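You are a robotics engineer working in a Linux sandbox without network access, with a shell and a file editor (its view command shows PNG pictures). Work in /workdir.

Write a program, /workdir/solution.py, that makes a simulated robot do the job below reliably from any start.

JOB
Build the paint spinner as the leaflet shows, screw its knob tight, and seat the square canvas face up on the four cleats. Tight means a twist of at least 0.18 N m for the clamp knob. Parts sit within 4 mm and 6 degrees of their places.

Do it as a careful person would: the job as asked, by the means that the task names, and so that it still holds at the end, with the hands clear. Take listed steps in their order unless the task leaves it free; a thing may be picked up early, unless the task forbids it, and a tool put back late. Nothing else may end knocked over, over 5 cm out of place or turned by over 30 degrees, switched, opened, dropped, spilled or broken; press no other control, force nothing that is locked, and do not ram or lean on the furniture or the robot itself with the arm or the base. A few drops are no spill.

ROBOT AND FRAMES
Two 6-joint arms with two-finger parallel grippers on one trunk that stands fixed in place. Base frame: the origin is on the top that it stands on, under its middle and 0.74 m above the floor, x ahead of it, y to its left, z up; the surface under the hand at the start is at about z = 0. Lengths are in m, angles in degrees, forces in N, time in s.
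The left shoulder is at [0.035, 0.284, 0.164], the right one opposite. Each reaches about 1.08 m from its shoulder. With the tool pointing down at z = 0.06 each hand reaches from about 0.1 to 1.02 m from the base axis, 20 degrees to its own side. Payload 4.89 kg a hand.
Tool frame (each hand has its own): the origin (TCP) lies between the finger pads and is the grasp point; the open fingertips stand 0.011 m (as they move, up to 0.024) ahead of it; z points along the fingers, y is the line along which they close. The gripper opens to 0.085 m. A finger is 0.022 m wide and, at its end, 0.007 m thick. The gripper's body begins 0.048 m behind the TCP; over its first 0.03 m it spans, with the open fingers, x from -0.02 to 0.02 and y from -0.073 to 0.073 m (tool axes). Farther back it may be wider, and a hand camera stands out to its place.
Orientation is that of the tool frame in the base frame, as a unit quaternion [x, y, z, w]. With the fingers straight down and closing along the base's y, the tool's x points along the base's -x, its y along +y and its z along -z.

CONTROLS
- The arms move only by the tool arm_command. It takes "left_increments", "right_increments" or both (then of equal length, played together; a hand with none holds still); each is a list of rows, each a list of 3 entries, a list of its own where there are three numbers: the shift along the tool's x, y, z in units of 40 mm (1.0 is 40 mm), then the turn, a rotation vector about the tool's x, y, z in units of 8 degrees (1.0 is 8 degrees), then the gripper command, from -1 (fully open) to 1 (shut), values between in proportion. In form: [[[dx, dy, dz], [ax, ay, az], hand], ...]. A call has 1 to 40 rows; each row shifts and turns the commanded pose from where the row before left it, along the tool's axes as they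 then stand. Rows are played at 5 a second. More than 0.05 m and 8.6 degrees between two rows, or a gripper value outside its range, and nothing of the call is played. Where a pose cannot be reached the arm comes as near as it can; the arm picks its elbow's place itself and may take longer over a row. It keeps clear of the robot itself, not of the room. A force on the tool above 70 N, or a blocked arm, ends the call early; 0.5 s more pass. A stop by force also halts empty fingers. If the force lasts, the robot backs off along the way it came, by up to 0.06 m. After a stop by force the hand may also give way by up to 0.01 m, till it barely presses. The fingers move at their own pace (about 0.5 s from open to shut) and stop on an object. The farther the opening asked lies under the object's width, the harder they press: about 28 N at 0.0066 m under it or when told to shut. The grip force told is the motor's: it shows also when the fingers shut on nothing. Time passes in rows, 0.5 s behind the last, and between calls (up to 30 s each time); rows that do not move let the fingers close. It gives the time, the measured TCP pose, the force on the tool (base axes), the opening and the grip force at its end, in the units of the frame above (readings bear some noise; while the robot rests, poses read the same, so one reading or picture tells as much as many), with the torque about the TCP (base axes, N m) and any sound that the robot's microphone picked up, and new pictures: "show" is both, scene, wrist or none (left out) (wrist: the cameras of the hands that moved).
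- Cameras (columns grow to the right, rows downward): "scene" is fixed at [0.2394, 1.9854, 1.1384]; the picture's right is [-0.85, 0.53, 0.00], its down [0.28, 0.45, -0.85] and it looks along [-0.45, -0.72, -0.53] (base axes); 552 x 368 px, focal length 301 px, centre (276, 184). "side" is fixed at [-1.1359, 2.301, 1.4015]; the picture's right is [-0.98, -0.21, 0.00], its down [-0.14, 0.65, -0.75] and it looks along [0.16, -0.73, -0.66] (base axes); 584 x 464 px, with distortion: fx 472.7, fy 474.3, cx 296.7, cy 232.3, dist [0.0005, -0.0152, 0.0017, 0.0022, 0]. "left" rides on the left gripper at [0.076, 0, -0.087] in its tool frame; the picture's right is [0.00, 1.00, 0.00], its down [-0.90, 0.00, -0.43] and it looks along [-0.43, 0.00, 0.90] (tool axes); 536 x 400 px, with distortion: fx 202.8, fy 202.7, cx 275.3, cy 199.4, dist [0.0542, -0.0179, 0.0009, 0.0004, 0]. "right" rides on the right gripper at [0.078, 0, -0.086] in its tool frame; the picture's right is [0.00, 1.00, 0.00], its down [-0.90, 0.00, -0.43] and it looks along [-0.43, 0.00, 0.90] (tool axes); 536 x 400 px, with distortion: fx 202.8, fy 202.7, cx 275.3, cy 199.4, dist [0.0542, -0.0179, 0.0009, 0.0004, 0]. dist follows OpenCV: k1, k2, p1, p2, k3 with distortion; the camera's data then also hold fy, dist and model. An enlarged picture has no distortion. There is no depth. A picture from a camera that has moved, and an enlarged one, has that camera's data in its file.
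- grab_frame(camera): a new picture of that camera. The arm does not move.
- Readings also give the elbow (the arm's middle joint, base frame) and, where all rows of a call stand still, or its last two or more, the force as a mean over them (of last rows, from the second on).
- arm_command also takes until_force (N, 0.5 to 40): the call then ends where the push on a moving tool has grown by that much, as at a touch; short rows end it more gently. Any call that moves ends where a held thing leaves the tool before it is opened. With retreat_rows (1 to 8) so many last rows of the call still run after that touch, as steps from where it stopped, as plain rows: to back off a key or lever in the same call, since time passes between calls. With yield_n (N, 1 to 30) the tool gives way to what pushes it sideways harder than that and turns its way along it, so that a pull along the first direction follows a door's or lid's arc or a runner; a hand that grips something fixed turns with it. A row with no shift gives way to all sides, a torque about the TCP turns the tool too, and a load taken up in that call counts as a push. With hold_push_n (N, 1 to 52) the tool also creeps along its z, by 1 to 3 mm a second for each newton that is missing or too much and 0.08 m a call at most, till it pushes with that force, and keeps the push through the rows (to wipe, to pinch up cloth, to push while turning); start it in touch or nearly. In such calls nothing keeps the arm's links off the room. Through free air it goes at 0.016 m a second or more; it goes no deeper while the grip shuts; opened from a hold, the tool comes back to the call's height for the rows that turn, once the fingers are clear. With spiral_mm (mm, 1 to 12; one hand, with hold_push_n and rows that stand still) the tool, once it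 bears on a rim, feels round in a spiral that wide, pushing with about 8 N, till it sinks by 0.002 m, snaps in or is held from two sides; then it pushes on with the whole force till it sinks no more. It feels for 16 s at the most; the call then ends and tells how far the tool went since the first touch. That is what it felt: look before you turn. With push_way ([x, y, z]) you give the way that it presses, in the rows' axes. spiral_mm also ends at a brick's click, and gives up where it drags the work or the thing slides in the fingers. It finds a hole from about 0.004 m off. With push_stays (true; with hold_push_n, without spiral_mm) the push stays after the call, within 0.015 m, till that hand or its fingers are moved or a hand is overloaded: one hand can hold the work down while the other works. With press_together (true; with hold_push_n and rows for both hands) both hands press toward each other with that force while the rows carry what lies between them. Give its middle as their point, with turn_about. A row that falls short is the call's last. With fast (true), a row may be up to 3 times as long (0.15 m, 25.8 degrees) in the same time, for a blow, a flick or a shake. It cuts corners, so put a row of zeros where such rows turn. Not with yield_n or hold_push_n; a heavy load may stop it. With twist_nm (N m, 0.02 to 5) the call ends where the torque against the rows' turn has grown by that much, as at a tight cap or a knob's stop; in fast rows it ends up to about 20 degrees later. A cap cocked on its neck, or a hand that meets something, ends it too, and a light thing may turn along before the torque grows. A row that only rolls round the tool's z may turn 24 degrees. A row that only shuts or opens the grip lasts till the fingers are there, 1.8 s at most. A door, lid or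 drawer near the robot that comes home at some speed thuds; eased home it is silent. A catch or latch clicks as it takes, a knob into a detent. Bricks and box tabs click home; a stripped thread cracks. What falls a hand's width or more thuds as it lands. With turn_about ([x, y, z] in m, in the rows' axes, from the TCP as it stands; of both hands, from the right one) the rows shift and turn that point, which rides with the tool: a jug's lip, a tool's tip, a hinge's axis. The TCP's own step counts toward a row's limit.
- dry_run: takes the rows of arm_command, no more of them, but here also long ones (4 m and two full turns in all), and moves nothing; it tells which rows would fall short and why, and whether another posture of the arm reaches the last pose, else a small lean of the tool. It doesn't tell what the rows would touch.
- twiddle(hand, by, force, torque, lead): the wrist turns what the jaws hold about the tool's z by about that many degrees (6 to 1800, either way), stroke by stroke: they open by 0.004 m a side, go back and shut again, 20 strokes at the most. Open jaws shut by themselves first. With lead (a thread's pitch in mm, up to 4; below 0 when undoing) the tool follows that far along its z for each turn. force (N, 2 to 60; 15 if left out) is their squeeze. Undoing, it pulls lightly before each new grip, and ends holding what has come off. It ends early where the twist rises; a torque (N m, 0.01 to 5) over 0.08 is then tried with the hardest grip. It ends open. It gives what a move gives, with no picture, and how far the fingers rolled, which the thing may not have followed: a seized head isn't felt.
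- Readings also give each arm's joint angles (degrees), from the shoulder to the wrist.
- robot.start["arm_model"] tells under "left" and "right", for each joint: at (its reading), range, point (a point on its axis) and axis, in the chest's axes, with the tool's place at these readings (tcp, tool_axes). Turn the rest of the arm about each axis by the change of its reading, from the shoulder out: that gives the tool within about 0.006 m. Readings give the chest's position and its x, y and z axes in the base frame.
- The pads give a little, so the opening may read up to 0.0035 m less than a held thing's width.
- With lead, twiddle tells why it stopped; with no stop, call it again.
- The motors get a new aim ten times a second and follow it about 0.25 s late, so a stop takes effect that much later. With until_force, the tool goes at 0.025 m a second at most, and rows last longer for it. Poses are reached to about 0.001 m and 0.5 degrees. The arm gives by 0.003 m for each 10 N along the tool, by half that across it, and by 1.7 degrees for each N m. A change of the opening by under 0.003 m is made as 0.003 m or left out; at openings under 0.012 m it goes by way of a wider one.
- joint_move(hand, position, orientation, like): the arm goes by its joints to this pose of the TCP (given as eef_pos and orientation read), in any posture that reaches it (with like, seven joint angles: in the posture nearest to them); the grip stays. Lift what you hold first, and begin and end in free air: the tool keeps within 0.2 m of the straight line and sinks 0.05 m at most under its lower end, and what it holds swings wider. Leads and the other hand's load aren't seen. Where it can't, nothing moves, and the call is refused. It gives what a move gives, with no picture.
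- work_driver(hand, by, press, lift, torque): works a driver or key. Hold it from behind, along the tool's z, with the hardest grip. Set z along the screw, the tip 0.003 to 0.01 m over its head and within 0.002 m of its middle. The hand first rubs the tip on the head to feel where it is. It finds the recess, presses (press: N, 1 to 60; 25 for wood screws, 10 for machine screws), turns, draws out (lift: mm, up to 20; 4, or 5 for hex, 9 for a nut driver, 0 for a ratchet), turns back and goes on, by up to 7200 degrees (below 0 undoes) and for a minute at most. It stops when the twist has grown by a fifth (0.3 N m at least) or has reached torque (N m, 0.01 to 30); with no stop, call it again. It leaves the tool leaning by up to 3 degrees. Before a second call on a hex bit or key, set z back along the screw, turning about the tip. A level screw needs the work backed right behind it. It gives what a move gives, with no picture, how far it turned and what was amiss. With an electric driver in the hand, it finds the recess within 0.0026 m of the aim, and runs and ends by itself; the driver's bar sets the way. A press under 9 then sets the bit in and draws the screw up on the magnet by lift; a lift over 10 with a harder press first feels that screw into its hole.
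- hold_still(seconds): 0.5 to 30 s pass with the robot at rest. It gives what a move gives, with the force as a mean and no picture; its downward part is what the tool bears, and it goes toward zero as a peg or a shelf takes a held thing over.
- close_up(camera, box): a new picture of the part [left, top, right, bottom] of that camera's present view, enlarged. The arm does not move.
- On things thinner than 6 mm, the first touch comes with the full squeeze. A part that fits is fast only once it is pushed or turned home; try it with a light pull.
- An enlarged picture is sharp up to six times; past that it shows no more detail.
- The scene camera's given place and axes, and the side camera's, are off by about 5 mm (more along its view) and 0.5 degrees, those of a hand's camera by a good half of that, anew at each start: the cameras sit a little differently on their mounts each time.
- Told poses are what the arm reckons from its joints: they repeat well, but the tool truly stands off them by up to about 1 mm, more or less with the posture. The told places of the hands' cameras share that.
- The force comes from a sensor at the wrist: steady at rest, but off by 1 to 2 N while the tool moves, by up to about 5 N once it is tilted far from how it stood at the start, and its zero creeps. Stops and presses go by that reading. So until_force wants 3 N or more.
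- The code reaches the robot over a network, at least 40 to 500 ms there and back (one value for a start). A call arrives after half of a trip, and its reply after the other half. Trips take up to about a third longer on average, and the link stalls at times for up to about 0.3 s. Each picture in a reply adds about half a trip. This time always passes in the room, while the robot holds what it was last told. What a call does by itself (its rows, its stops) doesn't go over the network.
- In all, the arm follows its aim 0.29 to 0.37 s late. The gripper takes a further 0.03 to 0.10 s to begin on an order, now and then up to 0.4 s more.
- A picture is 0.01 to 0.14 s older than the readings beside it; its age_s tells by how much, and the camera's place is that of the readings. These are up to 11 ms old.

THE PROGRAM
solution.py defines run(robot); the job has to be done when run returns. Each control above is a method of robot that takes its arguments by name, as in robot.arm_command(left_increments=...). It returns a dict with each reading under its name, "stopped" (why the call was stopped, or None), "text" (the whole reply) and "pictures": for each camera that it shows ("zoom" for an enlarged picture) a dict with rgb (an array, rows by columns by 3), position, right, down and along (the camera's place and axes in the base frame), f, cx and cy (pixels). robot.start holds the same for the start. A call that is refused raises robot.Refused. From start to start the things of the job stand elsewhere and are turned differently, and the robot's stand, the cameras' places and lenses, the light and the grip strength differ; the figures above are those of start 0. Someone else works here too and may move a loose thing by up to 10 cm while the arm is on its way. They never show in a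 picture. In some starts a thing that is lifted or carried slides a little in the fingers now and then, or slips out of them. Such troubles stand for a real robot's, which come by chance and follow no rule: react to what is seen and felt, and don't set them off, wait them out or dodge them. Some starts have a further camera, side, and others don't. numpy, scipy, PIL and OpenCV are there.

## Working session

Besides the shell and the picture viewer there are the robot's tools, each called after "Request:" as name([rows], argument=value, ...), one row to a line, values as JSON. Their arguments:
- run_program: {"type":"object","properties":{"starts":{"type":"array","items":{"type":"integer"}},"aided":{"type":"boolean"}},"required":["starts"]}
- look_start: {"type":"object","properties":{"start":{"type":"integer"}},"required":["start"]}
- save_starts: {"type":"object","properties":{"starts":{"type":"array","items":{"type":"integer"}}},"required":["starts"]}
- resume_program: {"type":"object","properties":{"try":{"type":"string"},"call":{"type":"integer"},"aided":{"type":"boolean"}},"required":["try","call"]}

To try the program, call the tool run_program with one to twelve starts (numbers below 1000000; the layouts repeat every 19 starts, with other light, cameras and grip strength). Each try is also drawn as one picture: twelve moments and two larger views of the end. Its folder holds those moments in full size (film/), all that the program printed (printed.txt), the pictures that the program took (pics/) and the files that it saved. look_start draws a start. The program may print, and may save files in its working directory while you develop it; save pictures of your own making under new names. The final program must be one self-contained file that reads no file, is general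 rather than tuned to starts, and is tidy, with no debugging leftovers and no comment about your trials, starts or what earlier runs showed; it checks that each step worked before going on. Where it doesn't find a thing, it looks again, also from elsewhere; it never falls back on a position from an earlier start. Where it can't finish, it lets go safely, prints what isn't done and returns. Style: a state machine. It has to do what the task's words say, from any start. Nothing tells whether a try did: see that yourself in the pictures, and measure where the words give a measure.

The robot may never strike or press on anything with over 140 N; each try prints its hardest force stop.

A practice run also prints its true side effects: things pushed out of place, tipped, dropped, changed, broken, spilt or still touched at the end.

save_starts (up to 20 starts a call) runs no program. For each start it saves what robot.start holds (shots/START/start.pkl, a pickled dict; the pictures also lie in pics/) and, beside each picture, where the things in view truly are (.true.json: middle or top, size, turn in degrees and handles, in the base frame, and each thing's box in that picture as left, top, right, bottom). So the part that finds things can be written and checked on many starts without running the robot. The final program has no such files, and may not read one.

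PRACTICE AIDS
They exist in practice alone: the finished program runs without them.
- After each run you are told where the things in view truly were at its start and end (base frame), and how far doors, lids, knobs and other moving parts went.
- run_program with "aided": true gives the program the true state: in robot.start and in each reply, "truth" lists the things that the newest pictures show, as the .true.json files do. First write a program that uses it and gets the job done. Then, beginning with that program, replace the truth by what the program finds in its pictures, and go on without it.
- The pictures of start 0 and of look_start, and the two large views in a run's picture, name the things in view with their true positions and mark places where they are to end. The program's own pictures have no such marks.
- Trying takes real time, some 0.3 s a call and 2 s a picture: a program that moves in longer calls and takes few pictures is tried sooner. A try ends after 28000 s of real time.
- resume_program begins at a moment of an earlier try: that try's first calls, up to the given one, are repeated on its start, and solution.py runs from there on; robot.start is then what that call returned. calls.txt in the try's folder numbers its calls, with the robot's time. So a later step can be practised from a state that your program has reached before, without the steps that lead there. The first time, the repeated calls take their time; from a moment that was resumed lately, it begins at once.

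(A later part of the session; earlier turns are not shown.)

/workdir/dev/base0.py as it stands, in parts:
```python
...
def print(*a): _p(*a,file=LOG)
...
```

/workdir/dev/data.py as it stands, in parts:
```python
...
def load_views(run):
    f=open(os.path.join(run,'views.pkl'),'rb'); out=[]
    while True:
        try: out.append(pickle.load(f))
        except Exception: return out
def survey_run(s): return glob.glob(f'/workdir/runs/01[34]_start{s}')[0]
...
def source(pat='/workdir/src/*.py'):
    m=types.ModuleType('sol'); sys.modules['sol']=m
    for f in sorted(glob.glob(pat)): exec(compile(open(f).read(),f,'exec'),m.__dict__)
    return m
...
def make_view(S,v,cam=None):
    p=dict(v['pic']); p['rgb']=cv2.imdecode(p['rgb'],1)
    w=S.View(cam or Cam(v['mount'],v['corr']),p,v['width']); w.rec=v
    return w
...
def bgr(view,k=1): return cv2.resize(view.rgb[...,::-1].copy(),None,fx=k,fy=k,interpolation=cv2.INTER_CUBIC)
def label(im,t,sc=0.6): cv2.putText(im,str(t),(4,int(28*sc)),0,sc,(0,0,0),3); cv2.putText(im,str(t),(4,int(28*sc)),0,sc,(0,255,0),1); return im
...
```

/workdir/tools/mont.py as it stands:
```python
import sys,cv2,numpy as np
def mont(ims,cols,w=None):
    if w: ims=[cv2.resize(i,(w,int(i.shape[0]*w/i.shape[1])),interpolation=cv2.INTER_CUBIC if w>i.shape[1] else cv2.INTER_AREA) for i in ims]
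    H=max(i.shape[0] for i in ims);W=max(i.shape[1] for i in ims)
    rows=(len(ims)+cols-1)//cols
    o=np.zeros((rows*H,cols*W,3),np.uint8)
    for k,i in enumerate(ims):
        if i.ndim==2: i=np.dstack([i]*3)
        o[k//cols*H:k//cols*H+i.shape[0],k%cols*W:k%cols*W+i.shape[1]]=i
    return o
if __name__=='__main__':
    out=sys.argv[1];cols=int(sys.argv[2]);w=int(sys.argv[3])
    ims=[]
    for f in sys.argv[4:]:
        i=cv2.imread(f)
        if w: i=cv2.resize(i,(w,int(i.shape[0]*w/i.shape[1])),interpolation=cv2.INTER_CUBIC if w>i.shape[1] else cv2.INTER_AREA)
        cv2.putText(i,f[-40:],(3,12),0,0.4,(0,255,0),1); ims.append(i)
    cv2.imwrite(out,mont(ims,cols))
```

```bash
cd /workdir && export OMP_NUM_THREADS=1 OPENBLAS_NUM_THREADS=1 && cat > /tmp/v.py <<'E'
import sys; sys.path.insert(0,'/workdir/dev')
from data import *
S=source()
R=load_views(survey_run(10))
ims=[label(bgr(make_view(S,r)),r['i']) for r in R if r['tag']=='survey']
ims=[ims[1],ims[3],ims[5]]+[cv2.imread('runs/009_start1/%s.png'%n) for n in ('upper_done','tw3')]
import glob
print(glob.glob('runs/01[01]_start1/*.png'))
cv2.imwrite('/tmp/m.png',mont(ims,3,500))
E
python3 /tmp/v.py; cut -c1-260 runs/009_start1/log.txt | head -60; sed -n '/^def run/,$p' runs/009_start1/solution.py
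```

```text
['runs/011_start1/s3.png', 'runs/011_start1/s5.png', 'runs/011_start1/s0.png', 'runs/011_start1/s6.png', 'runs/011_start1/s4.png', 'runs/011_start1/s8.png', 'runs/011_start1/s2.png', 'runs/011_start1/s1.png', 'runs/011_start1/film.png', 'runs/010_start1/cleats.png', 'runs/010_start1/cleat2.png', 'runs/010_start1/cleat0.png', 'runs/010_start1/cleat1.png', 'runs/010_start1/cleat3.png', 'runs/010_start1/film.png']
{'name': 'thrust bearing', 'centre': [0.308, -0.15, 0.014], 'size': [0.032, 0.032, 0.01], 'yaw': 74.0, 'tilt': 0, 'foot_top_z': [0.009, 0.019]}
jaw right t 8.6 [0.3079, -0.1496, 0.1998] [0.0, 1.0, 0.0, 0.0] F [-0.2, -0.4, 0.0] T [0.04, -0.04, 0.0] w 0.0502 0.0 None []
jaw right t 14.4 [0.3084, -0.1502, 0.0343] [0.0, 1.0, 0.0, 0.0] F [-0.3, -0.1, 0.2] T [0.01, -0.05, 0.0] w 0.0297 37.0 None []
PUT bearing 0.09029999999999999 0.0583
move[ 0.379  -0.049   0.0543] right t 21.6 [0.3794, -0.0494, 0.089] [0.0, 1.0, 0.0, 0.001] F [-0.4, -0.1, -0.2] T [0.01, -0.07, -0.01] w 0.0297 36.3 stopped in row 5 (right hand): the force on the tool changed by as much as was asked; the commanded pose now li
still right t 27.1 [0.3782, -0.0486, 0.0569] [0.0, 1.0, 0.001, 0.002] F [-0.2, -0.3, 1.0] T [0.02, 0.03, 0.0] w 0.0297 36.1 stopped in row 5 (right hand): it sank and bears again, or is held from two sides; the commanded pose is now the measured one ['the righ
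move[ 0.3782 -0.0486  0.0543] right t 28.7 [0.3782, -0.0486, 0.0569] [0.0, 1.0, 0.001, 0.002] F [0.2, -0.1, 0.6] T [0.01, 0.02, 0.0] w 0.0297 36.6 stopped in row 2 (right hand): the force on the tool changed by as much as was asked; the commanded pose now lies
jaw right t 30.1 [0.3782, -0.0486, 0.0569] [0.0, 1.0, 0.001, 0.002] F [0.3, -0.2, 0.4] T [0.02, 0.04, 0.0] w 0.0495 0.1 None []
{'name': 'thrust bearing', 'centre': [0.38, -0.049, 0.038], 'size': [0.032, 0.032, 0.01], 'yaw': 67.0, 'tilt': 0, 'foot_top_z': [0.033, 0.043]}
{'name': 'spinner hub', 'centre': [0.207, -0.002, 0.039], 'size': [0.058, 0.058, 0.059], 'yaw': -85.0, 'tilt': 0, 'foot_top_z': [0.009, 0.068]}
jaw right t 38.5 [0.2063, -0.0019, 0.1992] [-0.042, 0.999, -0.001, 0.003] F [0.3, 0.1, 0.0] T [0.0, 0.04, 0.0] w 0.0809 0.0 None []
jaw right t 44.2 [0.2069, -0.002, 0.0517] [-0.042, 0.999, -0.002, 0.003] F [0.1, -0.3, 0.3] T [0.01, 0.01, 0.0] w 0.0581 36.5 None []
PUT hub 0.1077 0.0857
move[ 0.379  -0.049   0.0817] right t 51.5 [0.379, -0.0498, 0.1069] [0.002, 1.0, 0.0, 0.002] F [-0.1, -1.0, -0.4] T [-0.03, -0.04, 0.01] w 0.0578 35.6 stopped in row 5 (right hand): the force on the tool changed by as much as was asked; the commanded pose now 
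still right t 55.4 [0.3789, -0.0499, 0.0936] [0.001, 1.0, -0.002, 0.001] F [0.1, 0.3, 0.5] T [0.0, -0.07, 0.02] w 0.0578 36.3 stopped in row 5 (right hand): it sank and bears again, or is held from two sides; the commanded pose is now the measured one ['the ri
move[ 0.3789 -0.0499  0.0817] right t 56.9 [0.379, -0.0498, 0.0932] [0.001, 1.0, -0.003, 0.001] F [0.1, 0.1, 0.2] T [-0.01, -0.06, 0.02] w 0.0578 35.6 stopped in row 3 (right hand): the force on the tool changed by as much as was asked; the commanded pose now 
still right t 65.5 [0.3797, -0.0487, 0.0878] [0.004, 1.0, -0.018, -0.002] F [-0.6, -0.9, 0.6] T [-0.05, -0.12, 0.0] w 0.0578 35.4 stopped in row 5 (right hand): it sank and bears again, or is held from two sides; the commanded pose is now the measured one ['th
move[ 0.3797 -0.0487  0.0817] right t 67.0 [0.3796, -0.0491, 0.0879] [0.004, 1.0, -0.013, -0.001] F [0.2, 1.0, -0.2] T [-0.21, 0.02, 0.02] w 0.0578 35.6 stopped in row 3 (right hand): the force on the tool changed by as much as was asked; the commanded pose no
still right t 71.7 [0.3792, -0.0489, 0.0878] [0.004, 1.0, -0.015, 0.002] F [0.4, 0.7, -0.4] T [-0.05, -0.08, 0.02] w 0.0578 35.1 stopped in row 5 (right hand): it sank and bears again, or is held from two sides; the commanded pose is now the measured one ['the
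move[ 0.3792 -0.0489  0.0817] right t 73.2 [0.3794, -0.049, 0.0878] [0.003, 1.0, -0.014, 0.001] F [0.2, 0.3, 1.0] T [-0.18, 0.02, 0.03] w 0.0578 35.6 stopped in row 3 (right hand): the force on the tool changed by as much as was asked; the commanded pose now l
still right t 90.8 [0.3807, -0.0517, 0.0879] [0.026, 1.0, -0.012, 0.005] F [2.5, 7.1, -2.5] T [-0.19, -0.05, 0.06] w 0.0578 35.4 None ['the right tool went since the first touch: [0.001, -0.0023, 0.0002]']
jaw right t 92.6 [0.3807, -0.0515, 0.0876] [0.027, 1.0, -0.013, 0.004] F [-0.5, -0.2, 0.5] T [0.02, -0.08, 0.0] w 0.0799 0.0 None []
{'name': 'spinner hub', 'centre': [0.38, -0.051, 0.073], 'size': [0.058, 0.058, 0.059], 'yaw': -94.0, 'tilt': 0, 'foot_top_z': [0.043, 0.102]}
{'name': 'lower arm', 'centre': [0.344, 0.205, 0.015], 'size': [0.244, 0.022, 0.012], 'yaw': 91.0, 'tilt': 0, 'foot_top_z': [0.009, 0.021]}
jaw left t 104.3 [0.3435, 0.2461, 0.2004] [0.714, -0.7, 0.0, 0.0] F [-0.1, -0.1, 0.8] T [0.01, -0.05, 0.02] w 0.0403 0.1 None []
jaw left t 109.6 [0.3432, 0.246, 0.0351] [0.714, -0.7, 0.0, 0.0] F [0.1, -0.3, 0.7] T [-0.08, 0.04, -0.06] w 0.0221 37.0 None []
{'name': 'spinner hub', 'centre': [0.38, -0.051, 0.073], 'size': [0.058, 0.058, 0.059], 'yaw': -94.0, 'tilt': 0, 'foot_top_z': [0.043, 0.102]}
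PUT lower 0.1286 0.1011
move[ 0.4209 -0.0519  0.0971] left t 121.2 [0.4206, -0.0531, 0.1061] [0.036, 0.999, 0.0, 0.001] F [0.4, -0.6, 0.7] T [0.1, 0.09, 0.0] w 0.0221 37.1 stopped in row 16 (left hand): the force on the tool changed by as much as was asked; the commanded pose now lie
still left t 132.2 [0.4239, -0.0537, 0.1012] [0.017, 0.999, 0.004, -0.031] F [-0.5, 0.2, 0.4] T [0.01, 0.05, -0.02] w 0.0221 37.0 stopped in row 5 (left hand): it sank and bears again, or is held from two sides; the commanded pose is now the measured one ['the
move[ 0.4239 -0.0537  0.0971] left t 133.7 [0.4236, -0.0538, 0.1013] [0.021, 0.999, 0.003, -0.024] F [0.3, -0.5, 0.4] T [0.06, 0.02, 0.0] w 0.0221 37.0 stopped in row 3 (left hand): the force on the tool changed by as much as was asked; the commanded pose now 
jaw left t 135.0 [0.4235, -0.0538, 0.1013] [0.021, 0.999, 0.003, -0.024] F [0.3, -0.6, 0.3] T [0.08, 0.02, 0.01] w 0.0403 0.0 None []
OFF[ 0.4209 -0.0519  0.2   ] left t 138.4 [0.4253, -0.0531, 0.2003] [0.021, 0.999, 0.003, -0.024] F [0.3, -0.5, 0.0] T [0.08, 0.0, -0.02] w 0.0403 0.0 None []
{'name': 'lower arm', 'centre': [0.381, -0.052, 0.081], 'size': [0.244, 0.022, 0.012], 'yaw': -2.0, 'tilt': 0, 'foot_top_z': [0.075, 0.087]}
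{'name': 'upper arm', 'centre': [0.429, 0.235, 0.015], 'size': [0.244, 0.022, 0.012], 'yaw': -105.0, 'tilt': 0, 'foot_top_z': [0.009, 0.021]}
jaw left t 143.8 [0.4386, 0.2754, 0.2002] [-0.609, 0.793, 0.002, -0.003] F [0.0, -0.7, 0.6] T [0.11, -0.02, -0.01] w 0.0403 0.0 None []
jaw left t 149.1 [0.4381, 0.2755, 0.0353] [-0.609, 0.793, 0.002, -0.003] F [0.1, -0.8, 0.7] T [0.18, 0.03, 0.02] w 0.0221 36.8 None []
{'name': 'spinner hub', 'centre': [0.38, -0.051, 0.073], 'size': [0.058, 0.058, 0.059], 'yaw': -92.0, 'tilt': 0, 'foot_top_z': [0.043, 0.102]}
PUT upper 0.1288 0.1013
move[ 0.3805 -0.007   0.0973] left t 158.1 [0.38, -0.0069, 0.1245] [-0.694, 0.72, 0.002, 0.0] F [0.4, -0.6, 0.4] T [0.11, 0.03, 0.0] w 0.0221 36.7 stopped in row 6 (left hand): the force on the tool changed by as much as was asked; the commanded pose now lies 
still left t 165.1 [0.3815, -0.0087, 0.1051] [-0.695, 0.717, -0.033, -0.049] F [0.6, -0.5, 1.0] T [0.06, 0.0, 0.02] w 0.0221 36.6 stopped in row 5 (left hand): it sank and bears again, or is held from two sides; the commanded pose is now the measured one ['the
move[ 0.3815 -0.0087  0.0973] left t 166.5 [0.3813, -0.0089, 0.1053] [-0.695, 0.717, -0.031, -0.046] F [0.3, -0.7, 0.7] T [0.11, 0.06, -0.03] w 0.0221 36.7 stopped in row 3 (left hand): the force on the tool changed by as much as was asked; the commanded pose 
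still left t 173.8 [0.3826, -0.0057, 0.0995] [-0.695, 0.717, -0.033, -0.049] F [-0.2, -0.3, 1.3] T [0.0, -0.02, -0.01] w 0.0221 36.9 stopped in row 5 (left hand): it sank and bears again, or is held from two sides; the commanded pose is now the measured one ['
move[ 0.3826 -0.0057  0.0973] left t 175.2 [0.3823, -0.006, 0.1002] [-0.696, 0.717, -0.022, -0.031] F [0.0, -1.1, 1.6] T [0.12, -0.01, -0.01] w 0.0221 37.1 stopped in row 2 (left hand): the force on the tool changed by as much as was asked; the commanded pose 
jaw left t 176.6 [0.3824, -0.0062, 0.1002] [-0.696, 0.718, -0.016, -0.025] F [0.2, -0.8, -0.1] T [0.13, -0.01, 0.0] w 0.0403 0.1 None []
OFF[ 0.3805 -0.007   0.2   ] left t 180.0 [0.3814, -0.001, 0.2004] [-0.695, 0.718, -0.016, -0.026] F [0.0, -0.8, 0.2] T [0.12, -0.04, -0.01] w 0.0403 0.1 None []
{'name': 'upper arm', 'centre': [0.38, -0.051, 0.081], 'size': [0.244, 0.022, 0.012], 'yaw': -87.0, 'tilt': 0, 'foot_top_z': [0.075, 0.087]}
{'name': 'brass washer', 'centre': [0.245, -0.215, 0.019], 'size': [0.031, 0.031, 0.004], 'yaw': -90.0, 'tilt': 0, 'foot_top_z': [0.017, 0.021]}
jaw right t 188.1 [0.2435, -0.2161, 0.2008] [0.005, 1.0, -0.001, 0.0] F [0.2, -0.3, 0.1] T [0.04, 0.02, 0.0] w 0.0502 0.0 None []
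jaw right t 192.9 [0.2437, -0.2164, 0.0405] [0.005, 1.0, -0.001, 0.0] F [0.0, 0.3, -0.2] T [-0.06, 0.0, -0.01] w 0.0307 37.0 None []
PUT washer 0.126 0.11049999999999999
move[ 0.379  -0.049   0.1065] right t 201.9 [0.3798, -0.0515, 0.1109] [-0.378, 0.926, -0.001, 0.002] F [-0.3, -0.2, 3.0] T [0.09, 0.18, 0.0] w 0.0307 36.2 stopped in row 12 (right hand): the force on the tool changed by as much as was asked; the commanded pose
jaw right t 203.8 [0.3798, -0.0516, 0.1108] [-0.378, 0.926, -0.002, 0.001] F [0.7, 0.2, -0.1] T [-0.03, 0.09, 0.0] w 0.0505 0.1 None []
{'name': 'brass washer', 'centre': [0.381, -0.051, 0.089], 'size': [0.031, 0.031, 0.004], 'yaw': -40.0, 'tilt': 0, 'foot_top_z': [0.087, 0.091]}
{'name': 'clamp knob', 'centre': [0.098, -0.03, 0.008], 'size': [0.035, 0.035, 0.016], 'yaw': -107.0, 'tilt': 0, 'foot_top_z': [0.0, 0.016]}
jaw right t 212.2 [0.0987, -0.0302, 0.1995] [0.005, 1.0, -0.002, 0.003] F [0.4, 0.4, -0.3] T [-0.05, 0.05, 0.0] w 0.0554 0.0 None []
jaw right t 217.6 [0.0992, -0.03, 0.0288] [0.005, 1.0, -0.001, 0.001] F [0.3, 0.2, 0.8] T [-0.03, 0.03, 0.0] w 0.0337 36.2 None []
jaw left t 224.3 [0.3788, 0.2491, 0.2495] [0.705, 0.709, 0.001, 0.001] F [0.3, -0.5, 0.3] T [0.07, 0.04, 0.0] w 0.0403 0.0 None []
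move[0.379 0.071 0.09 ] left t 230.5 [0.3794, 0.0696, 0.0896] [0.653, 0.654, -0.269, 0.273] F [0.2, -0.8, -0.3] T [0.03, -0.05, 0.01] w 0.0403 0.2 None []
jaw left t 231.8 [0.3794, 0.0696, 0.0895] [0.653, 0.654, -0.269, 0.273] F [0.3, -0.5, -0.4] T [-0.01, -0.03, 0.0] w 0.0251 0.1 None []
def run(robot):
    g=Rig(robot)
    g.move('right',[0.35,-0.3,0.3],toolR(0))
    g.move('left',[0.35,0.3,0.3],toolR(0))
    F=A(g.thing('spinner foot')['centre'])[:2]
    def pick(h,xy,z,yaw,w):
        g.move(h,[*xy,0.2],toolR(yaw)); g.jaw(h,w); g.settle(h,[*xy,z+0.04],toolR(yaw)); g.move(h,[*xy,z],toolR(yaw),step=0.01); g.jaw(h,0); zz=g.pose(h)[0][2]
        g.move(h,[*xy,0.2],toolR(yaw)); return zz
    def put(h,xy,ztop,zend,yaw,w,nm,tz):
        R=toolR(yaw); print('PUT',nm,ztop,zend)
        g.move(h,[*xy,0.2],R)
        g.settle(h,[*xy,ztop+0.004],R)
        for k in range(4):
            g.move(h,[*g.cmd[h][0][:2],zend-0.004],R,step=0.002,until_force=4)
            if g.pose(h)[0][2]<zend+0.002: break
            g.still(h,5,hold_push_n=6,spiral_mm=2)
        g.jaw(h,w); g.move(h,g.pose(h)[0]+[0,0,0.05],R); g.zoom(h,[*F,tz],0.09,nm+'_done'); g.move(h,[*xy,0.2],R)
    h='right'
    t=g.see('thrust bearing'); z=pick(h,t['centre'][:2],0.0345,0,0.05)-0.009
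    put(h,F,0.065+z,0.033+z,0,0.05,'bearing',0.06); b=g.see('thrust bearing')
    t=g.see('spinner hub'); z=pick(h,t['centre'][:2],0.052,t['yaw']+90,0.08)-0.009
    put(h,F,0.065+z,0.043+z,0,0.08,'hub',0.065); hb=g.see('spinner hub')
    g.move('right',[0.35,-0.3,0.3],toolR(0))
    h='left'; top=0.1025
    for n,dy in (('lower arm',0),('upper arm',90)):
        t=g.see(n); yaw=t['yaw']%180; off=0.042
        z=pick(h,A(t['centre'][:2])-toolR(yaw)[:2,0]*off,0.035,yaw,0.04)-0.009
        hb=g.see('spinner hub'); yaw=(hb['yaw']+45)%90-45+dy
        put(h,F-toolR(yaw)[:2,0]*off,top+z,top-0.0275+z,yaw,0.04,n[:5],top-0.01); g.see(n)
    g.move('left',[0.35,0.3,0.3],toolR(0))
    h='right'
    t=g.see('brass washer'); z=pick(h,t['centre'][:2],0.040,0,0.05)-0.017
    put(h,F,top+z,top-0.0155+z,45,0.05,'washer',top); g.see('brass washer')
    t=g.see('clamp knob'); z=pick(h,t['centre'][:2],0.029,0,0.055)
    g.move('left',[0.38,0.25,0.25],toolR(-90))
    R=toolR(-90,45); g.jaw('left',0.04)
    g.move('left',[F[0],F[1]+0.12,0.16],R);g.move('left',[F[0],F[1]+0.12,0.09],R,step=0.005,until_force=5); g.jaw('left',0.025)
    g.move(h,[*F,0.2],toolR(45)); g.settle(h,[*F,top+z+0.004],toolR(45))
    g.move(h,[*F,top+z-0.01],toolR(45),step=0.002,until_force=4); g.see('clamp knob')
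    g.still(h,5,hold_push_n=6); g.see('clamp knob')
    for i in range(4):
        g.last=robot.twiddle(hand=h,by=(360,1800,1800,1800)[i],lead=1.25,torque=0.3); g.rep(h,'twiddle'); g.sync(h); g.see('clamp knob'); g.see('lower arm'); g.rep('left')
        g.zoom(h,[*F,0.1],0.08,f'tw{i}')
```

View /tmp/m.png

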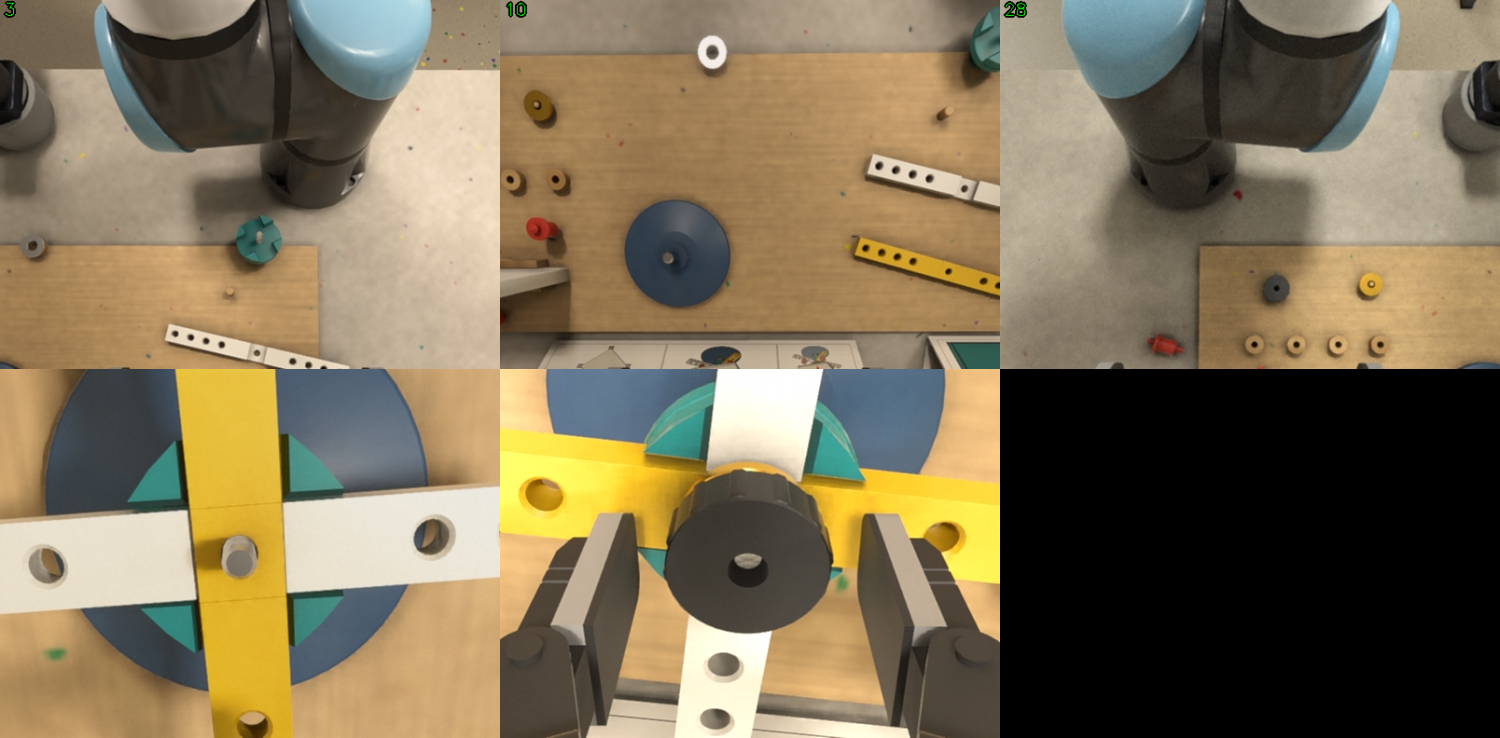

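```bash
cd /workdir && tail -n +61 runs/009_start1/log.txt | grep -v "^ left\|lower arm" | sed "s/'size.*'yaw'/yaw/" | cut -c1-420; grep -n "joint_move" runs/011_start1/solution.py | head; head -3 runs/013_start0/log.txt
```

```text
move[ 0.379  -0.049   0.1213] right t 237.6 [0.3797, -0.0516, 0.131] [-0.377, 0.926, -0.001, -0.002] F [0.3, 0.3, 0.3] T [-0.05, 0.04, 0.0] w 0.0333 37.2 stopped in row 4 (right hand): the force on the tool changed by as much as was asked; the commanded pose now lies on the row's line, as far along as the tool got ["stopped in row 4 (right hand): the force on the tool changed by as much as was asked; the commanded po
{'name': 'clamp knob', 'centre': [0.378, -0.053, 0.11], yaw: -63.0, 'tilt': 0, 'foot_top_z': [0.102, 0.118]}
still right t 240.2 [0.3799, -0.0514, 0.131] [-0.377, 0.926, -0.001, -0.001] F [-0.7, -0.5, 5.2] T [-0.06, 0.07, 0.0] w 0.0333 36.6 None []
{'name': 'clamp knob', 'centre': [0.379, -0.053, 0.11], yaw: -63.0, 'tilt': 0, 'foot_top_z': [0.102, 0.118]}
twiddle right t 270.2 [0.3801, -0.0511, 0.1264] [-0.381, 0.925, 0.004, -0.002] F [0.1, 0.2, 0.0] T [-0.05, 0.01, -0.01] w 0.0495 0.0 None ['fingers rolled: 360.0', 'strokes: 4']
{'name': 'clamp knob', 'centre': [0.38, -0.051, 0.105], yaw: -67.0, 'tilt': 0, 'foot_top_z': [0.097, 0.113]}
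twiddle right t 337.1 [0.3799, -0.0518, 0.1234] [0.846, 0.534, 0.004, 0.001] F [0.1, 0.3, -0.1] T [-0.04, 0.04, -0.01] w 0.0485 0.1 None ['fingers rolled: 1060.0', 'strokes: 7']
{'name': 'clamp knob', 'centre': [0.38, -0.051, 0.102], yaw: -47.0, 'tilt': 0, 'foot_top_z': [0.094, 0.11]}
twiddle right t 407.6 [0.3791, -0.0508, 0.1215] [-0.136, 0.991, 0.003, 0.004] F [0.8, 0.3, -0.3] T [-0.06, 0.11, 0.0] w 0.0485 0.1 the twist at the wrist rose to the torque asked for ['fingers rolled: 743.0', 'strokes: 7', 'stopped: the twist at the wrist rose to the torque asked for']
{'name': 'clamp knob', 'centre': [0.38, -0.051, 0.099], yaw: -98.0, 'tilt': 0, 'foot_top_z': [0.091, 0.107]}
twiddle right t 421.9 [0.3792, -0.0507, 0.1217] [-0.073, 0.997, 0.003, 0.006] F [0.6, -0.1, 0.2] T [0.0, 0.09, 0.0] w 0.0485 0.0 the twist at the wrist rose to the torque asked for ['fingers rolled: 1.0', 'strokes: 2', 'stopped: the twist at the wrist rose to the torque asked for']
{'name': 'clamp knob', 'centre': [0.38, -0.051, 0.099], yaw: -105.0, 'tilt': 0, 'foot_top_z': [0.091, 0.107]}
left [ 10.7  14.4  87.  101.4  90.   10.6] [ 10.6713  14.3608  87.0345 101.3952  90.      10.6713] [ 0.0001 -0.0003 -0.0001]
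right [-18.4  12.1  80.9  93.   90.1 -18.5] [-18.4074  12.075   80.9155  92.9181  90.145  -18.5219] [0.0005 0.0001 0.    ]
```

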